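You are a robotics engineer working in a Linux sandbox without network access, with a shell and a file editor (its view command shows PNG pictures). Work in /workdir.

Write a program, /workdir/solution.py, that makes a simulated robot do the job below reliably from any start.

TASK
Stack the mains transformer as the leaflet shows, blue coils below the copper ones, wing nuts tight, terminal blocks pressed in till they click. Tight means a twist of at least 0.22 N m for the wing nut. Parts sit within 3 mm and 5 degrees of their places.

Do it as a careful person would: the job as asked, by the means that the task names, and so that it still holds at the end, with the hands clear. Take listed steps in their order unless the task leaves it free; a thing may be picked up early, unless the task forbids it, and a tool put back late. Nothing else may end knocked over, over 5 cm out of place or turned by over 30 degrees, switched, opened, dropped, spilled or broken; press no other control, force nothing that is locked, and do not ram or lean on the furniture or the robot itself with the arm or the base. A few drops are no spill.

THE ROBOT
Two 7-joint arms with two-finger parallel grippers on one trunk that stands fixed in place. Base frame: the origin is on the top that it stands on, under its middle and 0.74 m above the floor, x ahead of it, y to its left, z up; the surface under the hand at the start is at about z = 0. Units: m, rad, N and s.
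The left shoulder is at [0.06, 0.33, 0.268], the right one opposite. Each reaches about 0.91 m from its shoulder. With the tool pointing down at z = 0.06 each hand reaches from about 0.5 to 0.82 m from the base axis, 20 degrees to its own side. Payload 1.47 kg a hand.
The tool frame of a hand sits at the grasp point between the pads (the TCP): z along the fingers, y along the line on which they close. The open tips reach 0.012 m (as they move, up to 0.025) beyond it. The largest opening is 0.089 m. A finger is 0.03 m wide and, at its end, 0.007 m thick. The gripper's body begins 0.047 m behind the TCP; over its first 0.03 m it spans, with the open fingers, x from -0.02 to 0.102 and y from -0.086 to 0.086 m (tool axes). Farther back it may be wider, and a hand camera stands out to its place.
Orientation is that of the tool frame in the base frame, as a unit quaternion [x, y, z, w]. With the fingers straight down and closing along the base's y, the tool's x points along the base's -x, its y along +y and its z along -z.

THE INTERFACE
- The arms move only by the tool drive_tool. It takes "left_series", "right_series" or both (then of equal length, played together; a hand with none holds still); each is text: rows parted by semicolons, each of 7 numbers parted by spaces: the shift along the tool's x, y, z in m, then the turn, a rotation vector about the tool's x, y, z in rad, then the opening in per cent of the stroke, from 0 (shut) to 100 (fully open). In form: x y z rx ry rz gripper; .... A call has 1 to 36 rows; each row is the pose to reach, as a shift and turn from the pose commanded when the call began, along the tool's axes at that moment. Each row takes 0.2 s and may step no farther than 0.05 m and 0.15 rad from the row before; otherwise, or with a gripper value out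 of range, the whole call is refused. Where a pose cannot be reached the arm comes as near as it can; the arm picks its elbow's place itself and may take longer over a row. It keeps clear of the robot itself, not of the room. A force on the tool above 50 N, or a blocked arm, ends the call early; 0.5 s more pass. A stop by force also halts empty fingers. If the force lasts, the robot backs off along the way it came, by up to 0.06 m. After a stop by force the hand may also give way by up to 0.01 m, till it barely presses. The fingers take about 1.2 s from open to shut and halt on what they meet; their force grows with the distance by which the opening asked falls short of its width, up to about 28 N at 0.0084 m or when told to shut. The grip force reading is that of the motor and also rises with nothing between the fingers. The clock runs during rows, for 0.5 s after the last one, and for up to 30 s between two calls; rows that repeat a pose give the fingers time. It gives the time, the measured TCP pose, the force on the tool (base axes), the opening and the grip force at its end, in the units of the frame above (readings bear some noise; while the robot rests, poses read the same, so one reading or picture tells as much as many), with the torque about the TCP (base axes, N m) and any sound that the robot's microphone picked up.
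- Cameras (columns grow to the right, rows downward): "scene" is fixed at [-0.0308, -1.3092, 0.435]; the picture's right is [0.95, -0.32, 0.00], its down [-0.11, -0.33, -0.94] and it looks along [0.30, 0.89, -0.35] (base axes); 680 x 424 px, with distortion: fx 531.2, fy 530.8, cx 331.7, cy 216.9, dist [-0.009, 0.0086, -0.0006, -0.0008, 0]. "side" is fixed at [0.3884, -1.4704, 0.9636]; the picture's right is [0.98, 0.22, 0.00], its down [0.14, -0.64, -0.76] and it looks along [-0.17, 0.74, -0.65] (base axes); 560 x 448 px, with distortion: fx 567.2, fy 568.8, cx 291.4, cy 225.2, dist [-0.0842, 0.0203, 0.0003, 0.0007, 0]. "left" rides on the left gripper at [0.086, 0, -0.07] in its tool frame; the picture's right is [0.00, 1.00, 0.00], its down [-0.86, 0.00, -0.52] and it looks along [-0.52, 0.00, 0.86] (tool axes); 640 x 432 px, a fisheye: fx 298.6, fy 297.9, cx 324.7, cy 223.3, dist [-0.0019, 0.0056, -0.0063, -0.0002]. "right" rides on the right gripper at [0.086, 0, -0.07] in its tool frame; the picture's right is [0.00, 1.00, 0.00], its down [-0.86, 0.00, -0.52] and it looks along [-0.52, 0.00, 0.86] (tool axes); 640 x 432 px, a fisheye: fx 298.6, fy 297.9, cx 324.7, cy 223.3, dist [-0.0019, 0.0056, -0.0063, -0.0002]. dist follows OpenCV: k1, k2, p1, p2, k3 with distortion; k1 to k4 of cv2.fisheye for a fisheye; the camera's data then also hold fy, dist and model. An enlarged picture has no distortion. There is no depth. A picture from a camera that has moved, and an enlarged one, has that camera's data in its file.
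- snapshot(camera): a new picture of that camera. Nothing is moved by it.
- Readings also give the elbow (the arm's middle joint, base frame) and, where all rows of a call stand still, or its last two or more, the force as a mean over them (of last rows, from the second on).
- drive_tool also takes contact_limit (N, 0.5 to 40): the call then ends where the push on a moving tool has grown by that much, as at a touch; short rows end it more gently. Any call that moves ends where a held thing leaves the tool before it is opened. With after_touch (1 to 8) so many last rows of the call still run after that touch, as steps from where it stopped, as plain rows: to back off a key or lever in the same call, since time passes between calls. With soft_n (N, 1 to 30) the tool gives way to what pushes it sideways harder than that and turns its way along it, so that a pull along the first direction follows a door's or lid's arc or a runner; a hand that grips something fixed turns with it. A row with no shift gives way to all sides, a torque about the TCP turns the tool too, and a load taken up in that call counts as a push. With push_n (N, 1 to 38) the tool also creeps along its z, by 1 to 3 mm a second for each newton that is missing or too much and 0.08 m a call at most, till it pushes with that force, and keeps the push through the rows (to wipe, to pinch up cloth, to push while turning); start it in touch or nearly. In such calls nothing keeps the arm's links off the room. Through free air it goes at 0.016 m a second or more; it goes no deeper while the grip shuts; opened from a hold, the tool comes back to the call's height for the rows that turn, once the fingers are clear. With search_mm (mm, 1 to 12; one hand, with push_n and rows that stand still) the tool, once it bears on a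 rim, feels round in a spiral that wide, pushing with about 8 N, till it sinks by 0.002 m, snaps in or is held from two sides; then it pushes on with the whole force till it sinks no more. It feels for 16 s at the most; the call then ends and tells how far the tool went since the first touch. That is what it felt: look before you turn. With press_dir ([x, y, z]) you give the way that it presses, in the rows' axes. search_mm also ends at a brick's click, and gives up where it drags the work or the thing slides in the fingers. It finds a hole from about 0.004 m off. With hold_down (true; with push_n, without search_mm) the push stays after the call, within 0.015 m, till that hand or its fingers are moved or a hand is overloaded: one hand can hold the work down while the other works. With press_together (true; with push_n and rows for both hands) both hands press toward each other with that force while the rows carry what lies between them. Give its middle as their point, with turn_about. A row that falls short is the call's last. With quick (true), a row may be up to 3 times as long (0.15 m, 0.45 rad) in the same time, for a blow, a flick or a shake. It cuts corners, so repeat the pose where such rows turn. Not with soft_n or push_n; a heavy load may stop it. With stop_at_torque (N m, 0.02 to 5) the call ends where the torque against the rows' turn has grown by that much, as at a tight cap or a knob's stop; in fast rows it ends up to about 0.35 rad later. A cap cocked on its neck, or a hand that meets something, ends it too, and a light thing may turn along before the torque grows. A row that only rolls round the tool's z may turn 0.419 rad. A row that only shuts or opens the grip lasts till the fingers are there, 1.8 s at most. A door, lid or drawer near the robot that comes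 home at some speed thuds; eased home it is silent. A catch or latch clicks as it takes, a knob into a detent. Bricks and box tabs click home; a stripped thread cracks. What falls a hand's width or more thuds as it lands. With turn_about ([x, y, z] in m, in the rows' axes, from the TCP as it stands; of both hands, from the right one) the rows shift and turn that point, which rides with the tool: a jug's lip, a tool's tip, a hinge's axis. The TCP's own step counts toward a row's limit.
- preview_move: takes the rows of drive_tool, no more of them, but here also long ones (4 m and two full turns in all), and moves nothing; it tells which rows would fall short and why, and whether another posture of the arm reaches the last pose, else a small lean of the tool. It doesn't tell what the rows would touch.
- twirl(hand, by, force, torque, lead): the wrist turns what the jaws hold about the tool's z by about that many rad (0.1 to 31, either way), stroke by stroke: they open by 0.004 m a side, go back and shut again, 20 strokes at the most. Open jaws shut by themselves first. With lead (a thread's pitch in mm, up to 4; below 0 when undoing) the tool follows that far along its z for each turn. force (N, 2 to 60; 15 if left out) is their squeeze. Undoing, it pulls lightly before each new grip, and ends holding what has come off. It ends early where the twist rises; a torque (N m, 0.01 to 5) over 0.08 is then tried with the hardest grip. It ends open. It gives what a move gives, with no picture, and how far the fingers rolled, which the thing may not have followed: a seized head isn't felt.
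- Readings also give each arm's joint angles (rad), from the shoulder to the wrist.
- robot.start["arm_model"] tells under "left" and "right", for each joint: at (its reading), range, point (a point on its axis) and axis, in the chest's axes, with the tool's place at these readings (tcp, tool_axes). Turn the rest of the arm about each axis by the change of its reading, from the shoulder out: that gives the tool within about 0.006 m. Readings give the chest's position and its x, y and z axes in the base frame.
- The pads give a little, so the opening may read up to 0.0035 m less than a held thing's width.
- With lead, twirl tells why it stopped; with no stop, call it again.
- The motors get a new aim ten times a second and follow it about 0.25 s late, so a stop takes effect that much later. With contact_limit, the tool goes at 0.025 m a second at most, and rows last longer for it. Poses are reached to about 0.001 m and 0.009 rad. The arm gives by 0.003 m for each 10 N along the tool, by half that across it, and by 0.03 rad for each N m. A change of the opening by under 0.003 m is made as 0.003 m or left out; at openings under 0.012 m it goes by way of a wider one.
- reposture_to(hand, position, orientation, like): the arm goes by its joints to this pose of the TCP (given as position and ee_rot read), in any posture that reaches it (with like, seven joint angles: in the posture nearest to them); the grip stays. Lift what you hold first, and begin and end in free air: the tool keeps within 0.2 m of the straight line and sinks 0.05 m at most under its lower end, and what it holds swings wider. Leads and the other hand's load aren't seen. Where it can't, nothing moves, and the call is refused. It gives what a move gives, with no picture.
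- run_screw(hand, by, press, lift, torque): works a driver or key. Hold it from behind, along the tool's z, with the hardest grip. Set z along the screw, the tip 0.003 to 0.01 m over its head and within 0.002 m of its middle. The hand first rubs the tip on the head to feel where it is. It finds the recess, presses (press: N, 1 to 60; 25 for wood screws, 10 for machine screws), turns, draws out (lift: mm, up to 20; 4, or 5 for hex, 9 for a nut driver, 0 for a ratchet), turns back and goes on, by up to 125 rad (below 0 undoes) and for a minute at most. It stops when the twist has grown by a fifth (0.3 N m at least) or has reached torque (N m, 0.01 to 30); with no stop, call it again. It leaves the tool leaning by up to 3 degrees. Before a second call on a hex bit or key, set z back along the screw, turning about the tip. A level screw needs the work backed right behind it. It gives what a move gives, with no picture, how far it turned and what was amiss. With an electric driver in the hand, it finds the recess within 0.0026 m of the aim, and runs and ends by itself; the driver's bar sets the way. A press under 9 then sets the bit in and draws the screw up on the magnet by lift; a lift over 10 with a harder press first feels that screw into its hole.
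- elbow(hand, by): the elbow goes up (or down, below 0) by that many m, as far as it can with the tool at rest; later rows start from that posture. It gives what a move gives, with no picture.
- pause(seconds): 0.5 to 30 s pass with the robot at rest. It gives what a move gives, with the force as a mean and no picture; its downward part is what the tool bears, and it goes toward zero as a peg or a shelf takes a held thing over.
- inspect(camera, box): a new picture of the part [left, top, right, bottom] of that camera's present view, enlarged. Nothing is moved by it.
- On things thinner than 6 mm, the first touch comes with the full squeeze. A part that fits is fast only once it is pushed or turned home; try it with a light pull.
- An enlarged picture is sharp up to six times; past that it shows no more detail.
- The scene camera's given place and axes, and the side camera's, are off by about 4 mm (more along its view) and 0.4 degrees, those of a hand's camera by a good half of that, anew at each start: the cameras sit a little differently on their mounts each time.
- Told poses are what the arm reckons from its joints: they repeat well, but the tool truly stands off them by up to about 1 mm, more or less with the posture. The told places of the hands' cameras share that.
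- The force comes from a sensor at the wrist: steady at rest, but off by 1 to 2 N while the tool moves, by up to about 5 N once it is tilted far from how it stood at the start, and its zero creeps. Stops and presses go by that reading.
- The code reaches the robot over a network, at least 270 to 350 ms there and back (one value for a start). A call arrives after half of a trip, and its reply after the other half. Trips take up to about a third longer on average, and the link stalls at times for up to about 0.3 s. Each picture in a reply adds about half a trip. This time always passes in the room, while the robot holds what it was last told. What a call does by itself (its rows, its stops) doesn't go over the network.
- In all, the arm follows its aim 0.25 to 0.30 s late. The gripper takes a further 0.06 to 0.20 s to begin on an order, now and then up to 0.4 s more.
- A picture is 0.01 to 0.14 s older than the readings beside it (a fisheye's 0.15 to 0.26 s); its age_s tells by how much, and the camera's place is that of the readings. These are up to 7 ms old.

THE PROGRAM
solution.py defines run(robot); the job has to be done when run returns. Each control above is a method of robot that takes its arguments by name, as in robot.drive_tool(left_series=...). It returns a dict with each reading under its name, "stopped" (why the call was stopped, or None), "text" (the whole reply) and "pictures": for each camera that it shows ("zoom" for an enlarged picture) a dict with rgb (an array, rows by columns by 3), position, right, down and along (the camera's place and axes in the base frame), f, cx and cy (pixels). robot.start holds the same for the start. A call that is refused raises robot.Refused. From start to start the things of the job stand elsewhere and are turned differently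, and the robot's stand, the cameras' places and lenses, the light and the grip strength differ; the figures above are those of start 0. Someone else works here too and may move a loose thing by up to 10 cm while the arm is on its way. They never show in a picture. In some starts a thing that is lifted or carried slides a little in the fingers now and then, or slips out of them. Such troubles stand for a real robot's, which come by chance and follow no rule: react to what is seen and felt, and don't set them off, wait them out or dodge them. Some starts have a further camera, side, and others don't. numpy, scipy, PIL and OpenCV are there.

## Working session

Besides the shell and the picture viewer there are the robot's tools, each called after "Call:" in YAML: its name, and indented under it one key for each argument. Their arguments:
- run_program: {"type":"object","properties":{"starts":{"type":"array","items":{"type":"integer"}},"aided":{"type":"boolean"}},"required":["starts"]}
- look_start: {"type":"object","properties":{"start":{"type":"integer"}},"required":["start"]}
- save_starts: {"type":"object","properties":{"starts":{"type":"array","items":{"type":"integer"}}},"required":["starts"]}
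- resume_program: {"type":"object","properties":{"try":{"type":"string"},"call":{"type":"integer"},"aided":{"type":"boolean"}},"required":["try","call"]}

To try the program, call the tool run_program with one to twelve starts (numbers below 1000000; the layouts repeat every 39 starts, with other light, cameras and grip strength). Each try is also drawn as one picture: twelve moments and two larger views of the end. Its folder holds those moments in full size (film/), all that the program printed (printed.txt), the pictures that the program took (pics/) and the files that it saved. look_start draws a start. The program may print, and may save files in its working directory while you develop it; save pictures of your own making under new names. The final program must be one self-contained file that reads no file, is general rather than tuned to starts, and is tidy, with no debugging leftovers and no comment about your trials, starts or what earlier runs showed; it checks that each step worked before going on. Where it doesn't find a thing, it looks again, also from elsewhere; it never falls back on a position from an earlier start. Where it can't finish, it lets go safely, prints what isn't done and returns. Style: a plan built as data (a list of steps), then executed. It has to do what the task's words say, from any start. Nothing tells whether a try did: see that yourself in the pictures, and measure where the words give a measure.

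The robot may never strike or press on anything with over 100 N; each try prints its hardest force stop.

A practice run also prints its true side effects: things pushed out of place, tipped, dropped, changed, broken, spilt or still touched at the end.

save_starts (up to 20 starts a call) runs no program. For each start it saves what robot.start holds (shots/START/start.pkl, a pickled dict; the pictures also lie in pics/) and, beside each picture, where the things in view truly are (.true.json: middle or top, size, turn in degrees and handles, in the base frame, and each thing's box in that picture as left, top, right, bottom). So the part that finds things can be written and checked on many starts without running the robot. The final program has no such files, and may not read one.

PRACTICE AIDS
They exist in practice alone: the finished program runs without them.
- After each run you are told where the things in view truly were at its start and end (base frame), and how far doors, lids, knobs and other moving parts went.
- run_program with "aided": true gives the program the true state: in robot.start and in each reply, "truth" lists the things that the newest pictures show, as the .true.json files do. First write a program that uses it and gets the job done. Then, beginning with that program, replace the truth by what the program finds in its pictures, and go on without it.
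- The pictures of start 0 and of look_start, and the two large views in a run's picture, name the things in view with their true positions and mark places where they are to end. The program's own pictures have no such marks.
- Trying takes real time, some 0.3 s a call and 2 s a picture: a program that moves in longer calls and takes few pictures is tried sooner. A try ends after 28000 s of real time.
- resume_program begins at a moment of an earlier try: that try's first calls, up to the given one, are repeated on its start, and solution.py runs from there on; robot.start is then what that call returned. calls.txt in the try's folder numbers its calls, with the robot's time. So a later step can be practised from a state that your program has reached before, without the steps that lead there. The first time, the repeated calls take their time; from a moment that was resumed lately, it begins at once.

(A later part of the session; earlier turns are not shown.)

```bash
cd /workdir && cat src/f_planner.py src/h_plan.py
```

```text
# ---------------------------------------------------------------- choosing grips and routes

LEANS = (math.radians(-32), math.radians(62))
FINGER_ROOM, LET_GO_ROOM = 6 * MM, 3 * MM       # between a pad and the part, going in and coming out
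PAD_HALF_WIDTH, TIP_CLEAR = 15.5 * MM, 0.7 * MM
LOOK_HEIGHT, CARRY_HEIGHT = 70 * MM, 70 * MM
EXTRA_LEG, GOOD_ROUTE, BAD_ROUTE = 1.5, 2.0, 11.0


@dataclass(eq=False)
class Grip:
    tool: np.ndarray        # in the part's frame
    width: float
    cost: float
    rough: bool = False     # whether the part may well shift as the fingers close


@dataclass(eq=False)
class Seat:
    """Where a part is to go. It is lowered the last rise over or into the holder."""
    pose: np.ndarray        # in the frame of the holder, or of the base if there is none
    holder: Thing = None
    rise: float = 0.0
    leans: tuple = LEANS

    @property
    def place(self):
        return self.holder.pose @ self.pose if self.holder else self.pose

    def holds(self, thing):
        """Whether the thing sits in the seat, or is so nearly on a leg or stud that it cannot be elsewhere."""
        miss = (thing.pose - self.place)[:3, 3]
        askew = min(angle_between(thing.pose, self.place @ same) for same in thing.shape.alike)
        return np.linalg.norm(miss * (1, 1, 0.7)) < 2 * MM and askew < (0.15 if self.rise else 0.05)


@dataclass(eq=False)
class Leg:
    """One carry of a part, from where it lies to a seat."""
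    thing: Thing
    hand: Hand
    grip: Grip
    seat: Seat
    last: bool
    views: list = ()        # pictures of the seat's holder
    taken_at: np.ndarray = None

    @property
    def start(self):
        return self.thing.pose @ self.grip.tool

    @property
    def end(self):
        return self.seat.place @ self.grip.tool


def best_cover(patch, floors):
    """Where the middle of the pads' tip goes (tool x, z) for both pads to cover the patch, clear of the floors."""
    tips = np.dstack(np.meshgrid(np.arange(-16, 16.1, 1), np.arange(-8, 16.1, 0.25))).reshape(-1, 2) * MM
    tips += patch[:, ::2].mean(0)
    for down, depth in floors:
        tips = tips[tips @ down + PAD_HALF_WIDTH * abs(down[0]) <= depth + 1e-6]
    if not len(tips):
        return None, 0.0
    offset = patch[:, ::2] - tips[:, None]
    inside = np.clip(np.minimum(PAD_HALF_WIDTH - abs(offset[..., 0]), -offset[..., 1]) / (3.5 * MM), 0, 1)
    cover = np.min([inside[:, side * (patch[:, Y] - patch[:, Y].mean()) > -1 * MM].mean(1) for side in (1, -1)], 0)
    best = np.argmax(cover - 2 * abs(tips[:, 0] - patch[:, X].mean()) - tips[:, 1])
    return tips[best], float(cover[best])


@functools.cache
def grips_of(kind):
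    """All ways to hold a part with the closing axis level and the tips clear of what it lies on."""
    shape, grips = SHAPES[kind], {}
    sides = undersides(shape)
    for (axis, width, patch), sign, angle in itertools.product(shape.grips, (1, -1), np.arange(24) * math.pi / 12):
        ahead = np.eye(3)[Z if abs(axis[Z]) < 0.5 else Y]
        frame = make_pose(np.stack([np.cross(sign * axis, ahead), sign * axis, ahead], 1), (0, 0, 0)) @ turn(Y, angle)
        floors = [(-(side @ frame)[2, ::2], side[2, 3]) for side in sides
                  if abs((side @ frame)[2, 1]) < 0.01 and LEANS[0] < lean_of(side @ frame) < LEANS[1]]
        for dips in itertools.product({-TIP_CLEAR, shape.dip or -TIP_CLEAR}, repeat=len(floors)) if floors else []:
            tip, cover = best_cover(to_local(frame, patch),
                                    [(down, depth + dip) for (down, depth), dip in zip(floors, dips)])
            if cover > shape.least_cover:
                tool = frame @ shift(tip[0], 0, tip[1] - tip_reach(width))
                if spares(kind, tool, width):
                    grips[np.round(tool, 5).tobytes()] = Grip(tool, width, 2.5 * (1 - cover))
    return list(grips.values())


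def spares(kind, tool, width):
    """Whether the open hand keeps clear of the part."""
    return clearance(moved_balls(tool, hand_balls(width + 2 * FINGER_ROOM)), [Thing(kind, np.eye(4))]) > 2 * MM


def rough_grips(thing, shallow):
    """Pinches from all round on whatever lies between the pads, with the tips that far above the part's
    lowest point. They serve only to move it out of a corner."""
    grips = []
    points = to_world(thing.pose, thing.shape.outline(np.ones(3))[:, :3])
    depth = thing.pose[2, 3] - points[:, Z].min() - shallow
    for heading, lean in itertools.product(np.arange(24) * math.pi / 12, np.radians(np.arange(-30, 61, 15))):
        frame = tool_pose(thing.pose[:3, 3], heading, lean)
        local = to_local(frame, points)
        local = local[np.linalg.norm(local, axis=1) < 0.06]
        tip, cover = best_cover(local, [(-frame[2, :3:2], depth)])
        if cover > 0.08:
            across = local[(abs(local[:, X] - tip[0]) < PAD_HALF_WIDTH) & (local[:, Z] < tip[1] + 2 * MM), Y]
            width = 2 * MM * math.ceil(np.ptp(across) / (2 * MM))
            tool = inverse(thing.pose) @ frame @ shift(tip[0], (across.min() + across.max()) / 2, tip[1] - tip_reach(width))
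            if width < STROKE - 2 * FINGER_ROOM and spares(thing.kind, tool, width):
                grips.append(Grip(tool, width, 2.5 * (1 - cover), True))
    return grips


class Planner:
    """Finds the hand, the grip and the stops by which a part gets to its seat."""

    def __init__(self, bench, hands):
        self.bench, self.hands = bench, hands
        self.failed = []        # hands and the tool poses at which they had no luck

    def tool_costs(self, hand, tools, width, thing, pose, rise, placing):
        """What speaks against working at the tool poses, coming down from above (inf: impossible)."""
        joints, costs = hand.arm.solve(tools)
        for other, tool in self.failed:
            if other is hand:
                costs += 2 * (np.linalg.norm((tools - tool)[:, :3] * (0.1, 0.1, 0.1, 1), axis=(1, 2)) < 0.045)
        good = np.flatnonzero(np.isfinite(costs))
        if len(good):
            tools, top = tools[good], rise + (LOOK_HEIGHT / 2 if placing else LOOK_HEIGHT)
            obstacles, floor = self.bench.obstacles(hand, thing), floor_of(thing.shape, pose) + 1.5 * MM
            room, way = LET_GO_ROOM if placing else FINGER_ROOM, np.c_[way_up(tools), np.zeros(len(tools))][:, None]
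            balls = moved_balls(tools, np.vstack([tip_balls(width), hand_balls(width + 2 * room)]))
            balls = np.hstack([balls, hand.arm.link_balls(joints[good])]) + thing.shape.dip * placing * way
            under = clearance(balls, obstacles, below=floor)
            beside = np.min([clearance(balls + height * way, obstacles, above=floor)
                             for height in np.linspace(0, top, 2 + int(top / 0.025))], 0)
            squeeze = np.maximum(-0.6 * MM - under, 1.5 * MM - beside)
            costs[good] += (0.5 * hand.arm.solve(raised(tools, top, way[:, 0, :3]))[1] + 1.8 * abs(lean_of(tools))
                            + 2 * abs(tools[:, 2, Y]) + np.clip(1 - beside / (12 * MM), 0, 1)
                            + (squeeze > 0) * (6 + squeeze / MM))
            costs[good[squeeze > (0 if placing else 2 * MM)]] = np.inf
        return costs

    def costs(self, thing, poses, placing, rise=0.0, allowed=LEANS, grips=None):
        """Costs by pose, hand and grip of taking the thing from, or putting it in, each of the poses."""
        grips = grips or grips_of(thing.kind)
        widths = np.array([grip.width for grip in grips])
        tools = np.array(poses)[:, None] @ np.array([grip.tool for grip in grips])
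        leans = lean_of(tools)
        usable = ((abs(tools[..., 2, Y]) < 0.12 + slant_of(thing.shape, poses[-1]))
                  & (leans > allowed[0] - 0.03) & (leans < allowed[1] + 0.03))
        costs = np.full((len(self.hands), *usable.shape), np.inf)
        for width in set(widths[usable.any(0)]):
            chosen = usable & (widths == width)
            _, first, back = np.unique(np.round(tools[chosen] + 1e-7, 4), axis=0, return_index=True, return_inverse=True)
            for k, hand in enumerate(self.hands):
                costs[k, chosen] = self.tool_costs(hand, tools[chosen][first], width, thing, poses[0], rise,
                                                   placing)[back.ravel()]
        return costs.swapaxes(0, 1) + [grip.cost / 2 for grip in grips]

    def stops(self, thing, seat, sides):
        """Groups of seats in which the thing could wait for another grip, the likeliest first."""
        groups = []
        for board in self.bench.of_kind("board") if thing.kind == "terminal" else []:
            for side in (1, -1):
                slot = shift(0, side * 35 * MM, BOARD_TOP + 8 * MM)
                if clearance(np.r_[(board.pose @ slot)[:3, 3], 0.02][None], self.bench.besides(board, thing)) > 0:
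                    groups.append([Seat(slot @ turn(Z, angle), board, 7 * MM) for angle in (0, math.pi)])
        halfway = (thing.pose[:2, 3] + 2 * seat.place[:2, 3]) / 3
        for spot in itertools.islice(self.bench.free_spots(thing, halfway), 12):
            groups.append([Seat(spot @ turn(Z, k * math.pi / 6) @ side) for side in sides for k in range(12)])
        return sorted(groups, key=lambda group: sum(gap_between(group[0].place, tool) < 0.08 for _, tool in self.failed))

    def leg(self, thing, costs, seat, last):
        hand, grip = np.unravel_index(costs.argmin(), costs.shape)
        return Leg(thing, self.hands[hand], grips_of(thing.kind)[grip], seat, last)

    def first_leg(self, thing, seat):
        """The first leg of the cheapest route, of up to three legs, from where the thing is to the seat."""
        start = self.costs(thing, [thing.pose], False)[0]
        seats = [replace(seat, pose=seat.pose @ same)
                 for same in (symmetries(12) if thing.shape.spins else thing.shape.alike)]
        ends = self.costs(thing, [each.place for each in seats], True, seat.rise, seat.leans)
        direct = (start + ends).min((1, 2))
        best, leg = direct.min(), self.leg(thing, start + ends[direct.argmin()], seats[direct.argmin()], True)
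        firsts, lasts = [], []
        for count, group in enumerate(self.stops(thing, seat, undersides(thing.shape, True))):
            if best < GOOD_ROUTE + 1.5 * count or np.isinf(start).all() or np.isinf(ends).all():
                break
            poses = [stop.place for stop in group]
            settled = [max(similar_poses(thing.shape, pose), key=lambda each: round(abs(each[2, X]), 2))
                       for pose in poses]
            for stop, put, take in zip(group, self.costs(thing, poses, True, group[0].rise),
                                       self.costs(thing, settled, False)):
                firsts.append(((start + put).min() + EXTRA_LEG, stop, start + put, take))
                lasts.append(((take + ends.min(0)).min(), stop, put))
            firsts, lasts = ([entry for entry in entries if np.isfinite(entry[0])] for entries in (firsts, lasts))
            for there, stop, costs, take in sorted(firsts, key=lambda entry: entry[0])[:60]:
                onward = min([(take + ends.min(0)).min()]
                             + [(take + put).min() + EXTRA_LEG + rest_cost
                                for rest_cost, _, put in sorted(lasts, key=lambda entry: entry[0])[:30]])
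                if there + onward < best:
                    best, leg = there + onward, self.leg(thing, costs, stop, False)
        if np.isinf(ends).all():
            raise GiveUp(f"no hand can reach the {thing.kind}'s place")
        with contextlib.suppress(Lost):
            if best > BAD_ROUTE and (start.min() > BAD_ROUTE / 2 or np.isinf(best)):
                return self.out_of_corner(thing, seat)
        if np.isinf(best):
            raise Lost(f"no hand can take the {thing.kind} as it seems to lie")
        return leg

    def out_of_corner(self, thing, seat):
        """A leg that moves the thing to a free spot with any grip that gets at it."""
        height = 2 * (thing.pose[2, 3] - lowest_of(thing.shape, thing.pose))
        options = [(grips, self.costs(thing, [thing.pose], False, grips=grips)[0])
                   for grips in (grips_of(thing.kind), *(rough_grips(thing, TIP_CLEAR + share * height)
                                                         for share in (0, 0.3, 0.55))) if grips]
        for grips, start in sorted(options, key=lambda option: option[1].min() + 2 * option[0][0].rough):
            with contextlib.suppress(GiveUp):
                return self.to_stop(thing, thing.pose, seat, grips, start)
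        raise Lost(f"no hand gets at the {thing.kind}")

    def to_stop(self, thing, taken_at, seat, grips, start):
        """A leg that just sets the thing down elsewhere; start has the costs by hand and grip of holding it."""
        as_taken = make_pose(taken_at[:3, :3], (0, 0, taken_at[2, 3] - lowest_of(thing.shape, taken_at)))
        sides = [*undersides(thing.shape, True) * (not grips[0].rough), as_taken]
        for group in self.stops(thing, seat, sides) if np.isfinite(start).any() else []:
            costs = start + self.costs(thing, [stop.place for stop in group], True, group[0].rise, grips=grips)
            if np.isfinite(costs.min()):
                stop, hand, grip = np.unravel_index(costs.argmin(), costs.shape)
                return Leg(thing, self.hands[hand], grips[grip], group[stop], False, taken_at=taken_at)
        raise GiveUp(f"there is no way to set the {thing.kind} down elsewhere")

    def way_out(self, leg):
        """A leg that sets the hand's load down with the grip that it has."""
        start = np.array([[0 if hand is leg.hand else np.inf] for hand in self.hands])
        return self.to_stop(leg.thing, leg.taken_at, leg.seat, [leg.grip], start)

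    def hands_for(self, place):
        """The hands, first the one that is more at ease pointing straight down on the place."""
        def cost(hand):
            radius, bearing = polar(place, hand.arm.base)[:2]
            tools = np.array([raised(tool_pose(place[:3, 3], bearing), height) for height in (0.02, 0.07)])
            return min(hand.arm.solve(tools)[1].sum(), 9 + radius) - 0.5 * hand.calibrated
        return sorted(self.hands, key=cost)

    def are_free(self, hand, poses):
        """For each pose, whether the hand can be there, clear of all things."""
        joints, costs = hand.arm.solve(poses)
        balls = np.hstack([moved_balls(poses, hand.balls()), hand.arm.link_balls(joints)])
        return np.isfinite(costs) & (clearance(balls, self.bench.obstacles(hand, hand.load)) > 2 * MM)

    def path(self, hand, end, onward=()):
        """A swing of the wrist round the arm's base, high enough above all things, to the end pose."""
        balls, obstacles = hand.balls(), self.bench.obstacles(hand, hand.load)
        paths = []
        for bulge in (0.0, -0.08, 0.08, -0.16, 0.16, -0.28):
            poses = hand.arc_to(end, bulge)
            count, shares = len(poses), np.linspace(0, 1, len(poses))
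            spread = moved_balls(poses, balls)
            lowest = (spread[..., 2] - spread[..., 3]).min(1)
            lifts = np.maximum(CARRY_HEIGHT - lowest, 0) if count > 3 else np.zeros(count)
            margins = np.clip(np.minimum(shares, 1 - shares) * count * 6 * MM, 1 * MM, 18 * MM)
            for _ in range(16):
                spread = moved_balls(np.array([raised(*pair) for pair in zip(poses, lifts)]), balls)
                blocked = clearance(spread, obstacles) < margins
                lifts += 0.02 * blocked
                if not blocked.any():
                    break
            heights = np.pad(poses[:, 2, 3] + lifts, 1, mode="edge")
            poses[:, 2, 3] = np.max([heights[:-2], heights[1:-1], heights[2:]], 0)
            joints, costs = hand.arm.solve(poses[1:])
            if not blocked.any() and clearance(hand.arm.link_balls(joints), obstacles[:-1]).min() > 0:
                paths.append((min(costs.max(), 9) + 10 * lifts.max() + 2 * abs(bulge), [*poses, end]))
                if paths[-1][0] < 1.2:
                    break
        for _, poses in sorted(paths, key=lambda entry: entry[0]):
            if hand.would_reach([*poses, *onward]):
                return poses
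        return None


# ---------------------------------------------------------------- the leaflet's steps

@dataclass
class Fit:
    """Bring a part to its seat."""
    kind: str
    x: float            # the part's middle along its holder (mm)
    z: float            # and its height (mm)
    rise: float         # how far it is lowered over its leg or stud (mm)
    finish: callable = Worker.put
    holder: str = "core"
    leans: tuple = LEANS

    def __call__(self, worker):
        holder = worker.bench.of_kind(self.holder)[0]
        worker.fit(self.kind, Seat(shift(self.x * MM, 0, self.z * MM), holder, self.rise * MM, self.leans), self.finish)


def pair(kind, x, bottom, height, over):
    return [(kind, Fit(kind, side * x, bottom + height / 2, over - bottom)) for side in (1, -1)]


PLAN = [
    ("finding the parts", Worker.find_everything),
    *pair("spacer", LEG, PLATE_TOP, 6, LEG_TOP),
    *pair("blue coil", LEG, PLATE_TOP + 6, 28, LEG_TOP),
    *pair("spacer", LEG, PLATE_TOP + 34, 6, LEG_TOP),
    *pair("copper coil", LEG, PLATE_TOP + 40, 28, LEG_TOP),
    ("yoke", Fit("yoke", 0, LEG_TOP + 12, 0)),
    *pair("sleeve", STUD, COLLAR_TOP, 94, STUD_TOP),
    ("bar", Fit("bar", 0, BAR_TOP - 4, STUD_TOP - BAR_TOP + 8)),
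    *pair("washer", STUD, BAR_TOP, 3, STUD_TOP),
    *(("nut", Fit("nut", side * STUD, STUD_TOP + 6.3, 4.2, Worker.screw, leans=(LEANS[0], QUARTER)))
      for side in (1, -1)),
    ("tightening the nuts", Worker.retighten),
    *(("terminal", Fit("terminal", side * SOCKET, 4 + 8, 7, Worker.plug, "bar", (0, 0))) for side in (1, -1)),
]


def run(robot):
    worker, done = Worker(robot), 0
    try:
        for _, step in PLAN:
            step(worker)
            done += 1
    except (Trouble, robot.Refused) as trouble:
        print(f"Stopped: {trouble}. Not done: {', '.join(name for name, _ in PLAN[done:])}.")
    worker.withdraw()
```

```bash
cd /workdir && sed -n 1,270p src/g_worker.py
```

```text
# ---------------------------------------------------------------- working with the hands

KNOWN_SUPPORT, SEEN_SUPPORT, GOOD_SUPPORT = 0.45, 0.6, 0.8
SIDE_STEP, HOVER = 45 * MM, 12 * MM
NEAR_BY, FROM_AFAR = 0.21, 0.32      # heights of the tool for looking round a point
ON_STUD = np.array([0.5 * MM, 0.5 * MM, 3 * MM, 0.01, 0.01, 0.1])
PITCH, WINGS_BELOW_TCP, WING_ROOM = 1.25 * MM, 28.2 * MM, 48 * MM
STROKE_END, FAST_ROLL, TIGHT = 1.3, 0.4, 0.36
NUT_DOWN, STROKES_A_NUT = (BAR_TOP + 3 + 10.5) * MM, 36
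CLICK_PUSH, LEGS_A_PART = 26, 14
SHALLOW_GRIP = 0.6      # for a grip that costs more, the finger tips feel for the floor
STANDING = np.array([1.5 * MM, 1.5 * MM, 0.7 * MM, 0.003, 0.003, 0.02])
FEELERS = MM * np.array([(0, 0), (1, 0), (-1, 0), (0, 1), (0, -1), (1.2, 1.2), (-1.2, 1.2), (-1.2, -1.2), (1.2, -1.2)])
# Hand, place of the TCP and heading for pictures of the bench; the second round looks from elsewhere.
SURVEYS = [[("left", 0.33, 0.17, 0), ("left", 0.36, 0.4, 0), ("right", 0.33, -0.8, 0), ("right", 0.33, -0.55, 0),
            ("right", 0.36, -0.3, 0), ("right", 0.33, -0.05, 0)],
           [("right", x, y, heading) for x, heading in ((0.22, -QUARTER), (0.42, QUARTER))
            for y in (-0.68, -0.48, -0.15, 0.02)]
           + [("left", x, y, heading) for x, heading in ((0.22, -QUARTER), (0.42, QUARTER)) for y in (0.15, 0.5)]]


class Worker:
    def __init__(self, robot):
        self.robot, self.bench = robot, Bench()
        self.hands = {name: Hand(robot, name) for name in ("right", "left")}
        self.planner = Planner(self.bench, list(self.hands.values()))
        self.parked = set()

    # ---- getting about

    def travel(self, hand, pose, onward=()):
        for other in self.hands.values():
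            if other is not hand:
                self.park(other)
        self.swing(hand, pose, onward)

    def swing(self, hand, pose, onward=()):
        """Goes to the pose, in a posture from which the poses onward can be reached too."""
        self.parked.discard(hand)
        if np.linalg.norm(to_twist(inverse(hand.pose) @ pose) * (1, 1, 1, 0.1, 0.1, 0.1)) < 12 * MM:
            return hand.follow([pose])
        hand.lift_elbow()
        for straighten in (False, True):
            if straighten:
                self.straighten(hand, pose)
            path = self.planner.path(hand, pose, onward)
            if path:
                with contextlib.suppress(OutOfReach):
                    return hand.follow(path)
        raise OutOfReach(f"the {hand.name} arm finds no way there")

    def straighten(self, hand, goal):
        """Rises, and goes by the joints to a plain posture high up on the way to the goal."""
        first, last = polar(np.array([hand.pose, goal]) @ shift(z=-WRIST), hand.arm.base)
        hops = np.linspace(first, last, 2 + int(abs(last - first)[1] / 1.1))
        plain = np.array([from_polar((np.clip(radius, 0.32, 0.42), bearing, 0.4, 0, 0), hand.arm.base)
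                          for radius, bearing in hops[:, :2]])
        plain[-1] = plain[-1] @ turn(Z, np.clip(last[3], -2.4, 2.4))
        for height in (0.24, 0.36):
            with contextlib.suppress(OutOfReach):
                hand.follow([shift(*(plain[0] - hand.aim)[:2, 3] * (height > 0.3) / 2, max(height - hand.aim[2, 3], 0))
                             @ hand.aim])
        for pose, joints in zip(plain, hand.arm.solve(plain)[0]) if hand.pose[2, 3] > 0.25 else []:
            with contextlib.suppress(self.robot.Refused):
                hand.read(self.robot.reposture_to(hand=hand.name, position=pose[:3, 3].tolist(), like=joints.tolist(),
                                                  orientation=Rotation.from_matrix(pose[:3, :3]).as_quat().tolist()))

    def park(self, hand):
        if hand not in self.parked:
            self.swing(hand, from_polar((0.34, math.copysign(1.2, hand.arm.base[1]), 0.36, 0, 0), hand.arm.base))
            self.parked.add(hand)

    # ---- looking

    def survey(self, stations):
        pictures = []
        for name, x, y, heading in stations:
            if self.bench.area[1] - 0.15 < y < self.bench.area[3] + 0.15:
                with contextlib.suppress(Trouble):
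                    self.travel(self.hands[name], tool_pose((x, y, 0.38), heading, 0.26))
                    pictures.append(self.hands[name].snapshot())
        return pictures

    def find_kinds(self, kinds, pictures):
        """Finds the core and the things of the kinds, adding rounds of pictures until none is missing."""
        bench = self.bench
        bench.things = bench.of_kind("robot")
        for count, stations in enumerate(SURVEYS, 1):
            if len(pictures) < count:
                pictures.append(self.survey(stations))
            views = sum(pictures[:count], [])
            if (bench.of_kind("core") or bench.find_core(views)) and bench.find_kit(kinds, views):
                break
        if not bench.of_kind("core"):
            raise GiveUp("the core is not to be seen")

    def find_everything(self):
        """Finds the large things, fits the cameras' mounts on them, and then finds all things anew."""
        pictures = []
        self.find_kinds(LANDMARKS, pictures)
        for hand in self.hands.values():
            self.calibrate(hand)
        self.find_kinds(KIT, pictures)

    def look_round(self, hand, point, height, size):
        """Enlarged pictures of a point from several sides, with the tool about so high above the bench."""
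        radius, bearing = polar(shift(*point), hand.arm.base)[:2]
        middle = from_polar((np.clip(radius, 0.22, 0.62 - 0.4 * height), bearing, height, 0, 0), hand.arm.base)[:3, 3]
        poses = np.array([tool_pose(middle + lift * UP, bearing - twist, lean) @ shift(0.3 * (height - NEAR_BY))
                          for twist, lean, lift in ((-2.0, 0, 0), (-0.7, 0.45, 0), (0.6, 0, 0.1), (1.9, -0.15, 0))])
        pictures, hand.asked = [], STROKE
        for pose in poses[self.planner.are_free(hand, poses)]:
            with contextlib.suppress(Trouble):
                self.travel(hand, pose)
                pictures.append(hand.zoom(point, size))
        return pictures

    def look_about(self, point, height, size):
        """Such pictures by the hand that is at ease there, and by the other one if that gets too few."""
        pictures = []
        for hand in self.planner.hands_for(shift(*point)):
            if len(pictures) < 3:
                self.calibrate(hand)
                pictures += self.look_round(hand, point, height, size)
        return pictures

    def calibrate(self, hand):
        """Fits the camera's mount to views of one thing from several sides."""
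        def remoteness(thing):
            return abs(polar(thing.pose, hand.arm.base)[0] - 0.42)

        things = [thing for thing in self.bench.besides(*self.bench.fitted)
                  if thing.kind in ("core", *LANDMARKS) and remoteness(thing) < 0.17]
        for thing in sorted(things, key=lambda thing: remoteness(thing) - 2 * thing.shape.radius)[:2]:
            if hand.calibrated:
                break
            others = self.bench.besides(thing)
            pictures = self.look_round(hand, thing.pose[:3, 3] + 0.03 * UP, NEAR_BY, 2.2 * thing.shape.radius + 0.02)
            if len(pictures) > 2:
                pose = fit_mount(thing, pictures, others)
                hand.calibrated = min(support(thing.shape, pose, [each], others) for each in pictures) > SEEN_SUPPORT
                thing.pose, hand.mount_error = (pose, hand.mount_error) if hand.calibrated else (thing.pose, np.eye(4))

    def measure(self, thing, pictures, play, spans, least=SEEN_SUPPORT):
        """Fits the thing anew, and tells whether the pictures bear it out."""
        shape, others = thing.shape, self.bench.besides(thing)
        starts = [thing.pose, sweep(shape, thing.pose, pictures, others, spans, 1.2 * MM)]
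        poses = [refine(shape, start, pictures, others, play, reach=1.5 * MM) for start in starts]
        scores = [support(shape, pose, pictures, others) for pose in poses]
        best = int(scores[1] > scores[0] + 0.02)
        thing.score = scores[best]
        if thing.score > least:
            thing.pose = poses[best]
        return thing.score > least

    def look_at(self, hand, thing):
        """Measures a thing that lies free from close by, and tells whether it is there."""
        picture = hand.zoom(thing.pose[:3, 3], 2 * thing.shape.radius + 0.03)
        spans = (7 * MM, 7 * MM, 0, 0, 0, 0.12 if len(thing.shape.alike) < 24 or abs(thing.pose[2, Z]) < 0.9 else 0)
        fits = []
        for thing.pose in similar_poses(thing.shape, thing.pose):
            self.measure(thing, [picture], ON_TOP, spans)
            fits.append((thing.score - 0.1 * bool(fits), thing.pose))
        thing.score, thing.pose = max(fits, key=lambda fit: fit[0])
        return thing.score > SEEN_SUPPORT

    def clues(self, kind, near):
        """Rounds of poses that a missing thing may have: near the pose it last had, then all over the bench."""
        if near is not None:
            pictures = self.look_about(np.array([*near[:2, 3], 0.03]), FROM_AFAR, 0.38)
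            if len(pictures) > 1:
                yield self.bench.guesses(kind, near, pictures)
        ways = [(lying, floor) for lying in SHAPES[kind].rests if len(lying.face) for floor in {0.0, KIT[kind][1] * MM}]
        for stations in SURVEYS:
            yield [thing.pose for thing in self.bench.find(kind, 2, self.survey(stations), self.bench.area, ways)]

    def seek(self, kind, near=None):
        """Finds one more thing of the kind, and makes sure of it from close by."""
        best = Thing(kind, near)
        for guesses in self.clues(kind, near):
            for guess in filter(self.bench.covers, guesses):
                pictures = self.look_about(guess[:3, 3], max(NEAR_BY, guess[2, 3] + 0.12), 2 * best.shape.radius + 0.07)
                if len(pictures) > 1:
                    best = max(best, self.bench.locate(kind, guess, pictures), key=lambda each: each.score)
                if best.score > GOOD_SUPPORT:
                    break
            if best.score > SEEN_SUPPORT:
                self.bench.things.append(best)
                return best
        raise GiveUp(f"a {kind} is nowhere to be seen")

    def find_again(self, thing):
        self.bench.things.remove(thing)
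        return self.seek(thing.kind, thing.pose)

    def measure_load(self, hand):
        """Fits the load in the fingers, and tells whether it is seen there."""
        thing, gripped = hand.load, hand.pose @ hand.gripped
        picture = hand.zoom(gripped[:3, 3], 2 * thing.shape.radius + 0.02)
        pose, score, slid = fit_load(thing.shape, gripped, picture, self.bench.besides(thing))
        if score > SEEN_SUPPORT:
            thing.pose, hand.in_hand = pose, inverse(hand.pose) @ pose
            hand.gripped = hand.in_hand if slid else hand.gripped
        return score > SEEN_SUPPORT

    def measure_holder(self, holder, pictures):
        """Fits what a part goes onto. It stands level, but each arm sees it a little differently."""
        fitted, before = self.bench.fitted, holder.pose
        level = fitted[holder].pose[2, 3] if holder in fitted else 0.0
        holder.pose = shift(*before[:2, 3], level) @ turn(Z, math.atan2(before[1, 0], before[0, 0]))
        if not any(self.measure(holder, pictures, STANDING, (span, span, 0, 0, 0, 6 * span), least)
                   for span, least in ((3.6 * MM, SEEN_SUPPORT), (15 * MM, KNOWN_SUPPORT))):
            raise Trouble(f"the {holder.kind} is not seen where it was")
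        for thing, seat in fitted.items():
            if seat.holder is holder:
                thing.pose = holder.pose @ inverse(before) @ thing.pose

    # ---- taking and putting

    def take(self, leg):
        thing, hand, width, planned, way = leg.thing, leg.hand, leg.grip.width, leg.start, way_up(leg.start)
        hand.asked = width + 2 * FINGER_ROOM
        self.travel(hand, raised(planned, LOOK_HEIGHT, way), [raised(planned, LOOK_HEIGHT / 2, way), planned])
        if not self.look_at(hand, thing):
            raise Lost(f"the {thing.kind} is not where it was")
        grasp = leg.start
        if gap_between(grasp, planned) > 7 * MM or angle_between(grasp, planned) > 0.12:
            raise Replan(f"the {thing.kind} lies a little differently")
        hand.follow([raised(grasp, 45 * MM, way)])
        short = hand.lower(raised(grasp, 4 * MM, way), 3, 3 * MM, way) + 4 * MM
        if short < 6 * MM:
            sunk_tips = moved_balls(raised(grasp, -3 * MM, way), tip_balls(width))
            on_floor = clearance(sunk_tips, self.bench.obstacles(hand, thing)) < -1.5 * MM
            feel = 4 * MM * (leg.grip.cost > SHALLOW_GRIP and on_floor)
            short = hand.lower(raised(grasp, -feel, way), 2, 1 * MM - feel / 8, way) - feel
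        if short > 2.5 * MM:
            hand.follow([raised(grasp, LOOK_HEIGHT, way)])
            raise Trouble(f"the fingers met something beside the {thing.kind}")
        hand.set_fingers(0)
        if hand.opening < EMPTY or abs(hand.opening - width + 1 * MM) > 2.5 * MM and not leg.grip.rough:
            hand.set_fingers(width + 2 * FINGER_ROOM)
            hand.follow([raised(grasp, LOOK_HEIGHT, way)])
            raise Trouble(f"the fingers did not close on the {thing.kind}")
        hand.load, leg.taken_at, hand.in_hand = thing, thing.pose, inverse(hand.pose) @ thing.pose
        hand.in_hand = make_pose(inverse(leg.grip.tool)[:3, :3], hand.in_hand[:3, 3])
        hand.in_hand[1, 3] = inverse(leg.grip.tool)[1, 3]
        hand.gripped = hand.in_hand
        hand.rise(40 * MM)

    def viewpoint(self, leg, side):
        """A tool pose above the seat, to one side and drawn back, from which the camera sees the holder."""
        seat, hand, poses = leg.seat, leg.hand, []
        height = max(seat.rise + LOOK_HEIGHT / 2, STUD_TOP * MM + 0.03 - seat.place[2, 3])
        above = raised(leg.end, max(height * (seat.holder.kind != "board"), 0.045))
        ahead, across = unit(np.cross(above[:3, Y], -UP)), above[:3, Y]
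        for tool in (above @ turn(Y, -share * lean_of(above)) for share in (0, 0.35, 0.7, 1)):
            back = 0.03 + 0.11 * max(math.sin(lean_of(tool)), 0) ** 2
            poses += [shift(*(side * share * SIDE_STEP * across - (back - less) * ahead)) @ tool
                      for less in (0, 0.03, -0.03, 0.06) for share in (1, 0.5)]
        foot = seat.place[:3, 3] * (1, 1, 0)
        eye = hand.lens.told_mount[:3, 3]
        in_sight = ~hidden_by(hand_solids(STROKE)[:1], eye, np.array([to_local(pose, foot) for pose in poses]), -8 * MM)
        return poses[np.argmax(self.planner.are_free(hand, np.array(poses)) * (1 + in_sight))]

    @staticmethod
    def seat_picture(leg):
        return leg.hand.zoom(leg.seat.place[:3, 3] + leg.seat.rise / 2 * UP, max(0.16, 2.4 * leg.thing.shape.radius))

    def view_holder(self, leg):
        """Measures what the part goes onto from both sides, in the posture in which it will be put there."""
```

```bash
cd /workdir && sed -n 271,520p src/g_worker.py
```

```text
        leg.views = []
        for side in (1, -1) if leg.seat.holder else ():
            self.travel(leg.hand, self.viewpoint(leg, side))
            leg.views.append(self.seat_picture(leg))
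        if leg.views:
            self.measure_holder(leg.seat.holder, leg.views)

    def align(self, leg):
        """Brings the load just above its seat, and measures both once more."""
        hand, seat, holder = leg.hand, leg.seat, leg.seat.holder
        for _ in range(3):
            tool = seat.place @ inverse(hand.in_hand)
            self.travel(hand, raised(tool, seat.rise + HOVER * (1 if holder else 3)), [raised(tool, seat.rise / 2), tool])
            expected = inverse(seat.place) @ hand.load.pose
            if not self.measure_load(hand) and holder:
                raise Trouble(f"the {hand.load.kind} is not seen in the fingers")
            if holder:
                picture, others = self.seat_picture(leg), self.bench.besides(holder)
                if len(picture.visible_edges(holder.shape, holder.pose, others)) > 40 and (
                        support(holder.shape, holder.pose, [picture], others) < 0.2):
                    raise Trouble(f"the {holder.kind} has moved")
                self.measure_holder(holder, [*leg.views, picture])
            change = to_twist(inverse(expected) @ inverse(seat.place) @ hand.load.pose)
            if np.linalg.norm(change * (1, 1, 1, 0.03, 0.03, 0.03)) < 1.2 * MM:
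                return

    def enter(self, hand, seat):
        """Starts the load over or into its holder, feeling round where it bears on the rim."""
        started = max(seat.rise - 6 * MM, hand.load.shape.dip)
        for x, y in FEELERS:
            tool = shift(x, y) @ seat.place @ inverse(hand.in_hand)
            if x or y:
                hand.follow([raised(tool, seat.rise + 2 * MM)])
            if hand.sink(raised(tool, started), 6, 1 * MM) < 1.7 * MM:
                return tool
        hand.rise(LOOK_HEIGHT / 2)
        raise Trouble(f"the {hand.load.kind} does not fit onto the {seat.holder.kind}")

    def put(self, leg):
        """Lowers the load into its seat. Where the finger tips touch first, it is let go from there."""
        hand, seat, thing = leg.hand, leg.seat, leg.thing
        self.align(leg)
        tool = self.enter(hand, seat) if seat.rise > 6 * MM else seat.place @ inverse(hand.in_hand)
        if seat.rise > 12 * MM or not seat.holder:
            hand.sink(raised(tool, 5 * MM), 7, 4 * MM)
        short = hand.sink(raised(tool, -1.5 * MM), 3, 1 * MM) - 1.5 * MM
        tips = moved_balls(tool, tip_balls(hand.opening))
        overhang = max(floor_of(thing.shape, seat.place) - (tips[:, 2] - tips[:, 3]).min(), 0)
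        if seat.holder and short > 3 * MM + overhang * (not thing.shape.spins):
            raise Trouble(f"the {thing.kind} stops short of its seat")
        self.let_go(leg)
        if not (leg.last and thing.shape.spins):
            if not self.look_at(hand, thing) or leg.last and not seat.holds(thing):
                raise Lost(f"the {thing.kind} is not seen where it was put")

    @staticmethod
    def let_go(leg):
        hand = leg.hand
        hand.load, leg.thing.pose = None, leg.seat.place
        width = max(leg.grip.width, hand.opening)
        hand.set_fingers(width + 2 * LET_GO_ROOM)
        hand.rise(leg.seat.rise + LOOK_HEIGHT / 2)
        hand.set_fingers(width + 4 * FINGER_ROOM)

    def screw(self, leg):
        """Sets the nut on the end of its stud, and runs it down."""
        self.put(leg)
        self.tighten(leg.thing, leg.seat)

    def tighten(self, nut, seat, snug=False):
        """Turns a nut by its wings, half a turn at a time, until it is down and bears the twist."""
        hand = self.planner.hands_for(seat.place)[0]
        self.calibrate(hand)
        bearing = polar(seat.place, hand.arm.base)[1]
        hand.asked = WING_ROOM
        self.travel(hand, raised(self.over_wings(nut, nut.pose[:3, 3], bearing), LOOK_HEIGHT / 2))
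        self.measure_nut(hand, nut, seat)
        axis, tight = nut.pose[:3, 3], False
        for stroke in range(STROKES_A_NUT):
            starting = nut.pose[2, 3] > seat.place[2, 3] - 1.2 * PITCH
            grasp = self.over_wings(nut, axis, bearing)
            hand.follow([shift(*grasp[:3, 3] - hand.aim[:3, 3]) @ hand.aim])
            hand.roll(axis, wrapped(heading_of(hand.aim) - bearing) - wrapped(heading_of(grasp) - bearing), FAST_ROLL)
            hand.set_fingers(0)
            angle, sunk = wrapped(heading_of(grasp) - bearing) + STROKE_END, 0.0
            if starting:
                snug = hand.roll(axis, angle, FAST_ROLL, push_n=4 + min(stroke // 3, 5), stop_at_torque=0.15)
            elif not snug:
                sunk = PITCH * angle / (2 * math.pi)
                snug = hand.roll(axis, angle, FAST_ROLL, sunk, stop_at_torque=0.12)
            if snug and nut.pose[2, 3] > NUT_DOWN + 2.5 * MM:
                hand.roll(axis, wrapped(heading_of(hand.aim) - bearing) - STROKE_END, FAST_ROLL / 2)
            elif snug:
                tight = self.twist(hand, axis)
            nut.pose = shift(*axis[:2], nut.pose[2, 3] - sunk * (not snug)) @ turn(Z, heading_of(hand.pose))
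            force = hand.force
            hand.set_fingers(WING_ROOM)
            axis = axis + 0.1 * MM * (force - hand.force)
            if starting or snug or stroke % 3 == 0:
                self.measure_nut(hand, nut, seat)
            if tight:
                break
            snug = False
        hand.rise(LOOK_HEIGHT / 2)
        if not tight:
            raise GiveUp("the nut does not come tight")

    @staticmethod
    def twist(hand, axis):
        """Turns on in small steps, and tells whether the twist has come up to TIGHT."""
        for _ in range(12):
            hand.roll(axis, 0.08, 0.04)
            if hand.torque[Z] > TIGHT:
                return True
        return False

    @staticmethod
    def over_wings(nut, axis, bearing):
        """The tool pose for pinching the wings' faces that leaves the wrist most room to turn on."""
        ahead = (math.atan2(nut.pose[1, 0], nut.pose[0, 0]) - bearing + STROKE_END - 0.5) % math.pi + 0.5
        return tool_pose((*axis[:2], nut.pose[2, 3] + WINGS_BELOW_TCP), bearing - STROKE_END + ahead)

    def measure_nut(self, hand, nut, seat):
        """Fits the nut on its stud; as its wings may lie in any direction, that is searched if need be."""
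        picture = hand.zoom(nut.pose[:3, 3], 0.06)
        if not any(self.measure(nut, [picture], ON_STUD, spans) for spans in (
                (0, 0, 3.6 * MM, 0, 0, 0.3), (2.4 * MM, 2.4 * MM, 6 * MM, 0, 0, QUARTER))) or (
                gap_between(nut.pose, seat.place) > 4 * MM):
            hand.rise(LOOK_HEIGHT / 2)
            raise Lost("the nut is not on its stud")

    def plug(self, leg):
        """Feels the terminal's pegs into their holes and presses until it clicks."""
        hand, seat, thing = leg.hand, leg.seat, leg.thing
        self.align(leg)
        hand.heard = ""
        hand.lower(seat.place @ inverse(hand.in_hand), 2, 0.5 * MM)
        hand.drive([hand.aim] * 3, push_n=CLICK_PUSH, search_mm=4)
        if not hand.clicked:
            if not self.measure_load(hand) or np.linalg.norm((thing.pose - seat.place)[:3, 3]) > 3.5 * MM:
                raise Trouble("the terminal's pegs did not find their holes")
        self.let_go(leg)
        if not hand.clicked:
            above = tool_pose(seat.place[:3, 3], heading_of(hand.pose)) @ shift(z=-tip_reach(0) - 9 * MM)
            hand.asked = 0
            hand.follow([raised(above, 25 * MM), raised(above, 10 * MM)])
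            hand.lower(above, 3, 1 * MM)
            hand.drive([hand.aim] * 8, push_n=CLICK_PUSH + 6)
            hand.rise(LOOK_HEIGHT / 2)
        if not hand.clicked:
            raise Trouble("the terminal did not click")

    # ---- a step from start to end

    def deliver(self, leg, finish):
        """Brings the load into the leg's seat, or else sets it down for a new grip; tells whether it is fitted."""
        hand = leg.hand
        for attempt in range(5):
            try:
                if attempt:
                    self.view_holder(leg)
                (finish if leg.last else Worker.put)(self, leg)
                return leg.last
            except Trouble as trouble:
                if isinstance(trouble, (Lost, GiveUp)) or not hand.load:
                    raise
                print(f"{trouble}; trying again")
                if gap_between(hand.load.pose, leg.seat.place) < 0.02:
                    hand.rise(max((leg.seat.place - hand.load.pose)[2, 3] + leg.seat.rise + LOOK_HEIGHT / 2, 2 * MM))
                if attempt or isinstance(trouble, (Blocked, OutOfReach)):
                    self.planner.failed += [(hand, leg.end)] * 2
                    leg = self.planner.way_out(leg)
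        raise GiveUp(f"the {hand.load.kind} cannot be set down")

    def put_right(self, views):
        """Looks at the parts that merely stand on the stack, and puts back one that has been nudged."""
        for thing, seat in list(self.bench.fitted.items()):
            if not seat.rise:
                seen = self.measure(thing, views, STANDING, (7 * MM, 7 * MM, 0, 0, 0, 0.15))
                if not (seen and seat.holds(thing)):
                    del self.bench.fitted[thing]
                    if not seen:
                        self.find_again(thing)
                    self.fit(thing.kind, seat, Worker.put)
                    raise Replan(f"the {thing.kind} had to be put right")

    def fit(self, kind, seat, finish):
        """Brings a part of the kind to the seat, with stops on the way where needed."""
        bench = self.bench
        thing = min(bench.loose(kind) or [self.seek(kind)], key=lambda each: gap_between(each.pose, seat.place))
        for _ in range(LEGS_A_PART):
            if finish is Worker.put and seat.holds(thing):
                break
            try:
                leg = self.planner.first_leg(thing, seat)
                target = leg.end
                self.calibrate(leg.hand)
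                self.view_holder(leg)
                if leg.last and kind == "bar":
                    self.put_right(leg.views)
                target = leg.start
                self.take(leg)
                if self.deliver(leg, finish):
                    break
            except Lost as trouble:
                print(f"{trouble}; looking for it")
                for hand in self.hands.values():
                    hand.load = None
                thing = self.find_again(thing)
            except Trouble as trouble:
                if isinstance(trouble, GiveUp) or leg.hand.load:
                    raise
                if not isinstance(trouble, Replan):
                    self.planner.failed.append((leg.hand, target))
                print(f"{trouble}; trying again")
        else:
            raise GiveUp(f"the {kind} did not get to its place")
        bench.fitted[thing] = seat

    def retighten(self):
        """Tries the nuts again, since tightening one may ease the other."""
        for nut, seat in self.bench.fitted.items():
            if nut.kind == "nut":
                self.tighten(nut, seat, snug=True)

    def withdraw(self):
        """Sets down what is still held, and takes the hands out of the way."""
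        for hand in self.hands.values():
            with contextlib.suppress(Trouble, self.robot.Refused):
                if hand.load:
                    hand.lower(raised(hand.aim, -hand.load.pose[2, 3]), 3, 4 * MM)
                    hand.load = None
                    hand.set_fingers(hand.opening + 2 * FINGER_ROOM)
                    hand.rise(LOOK_HEIGHT)
            with contextlib.suppress(Trouble, self.robot.Refused):
                self.park(hand)
```

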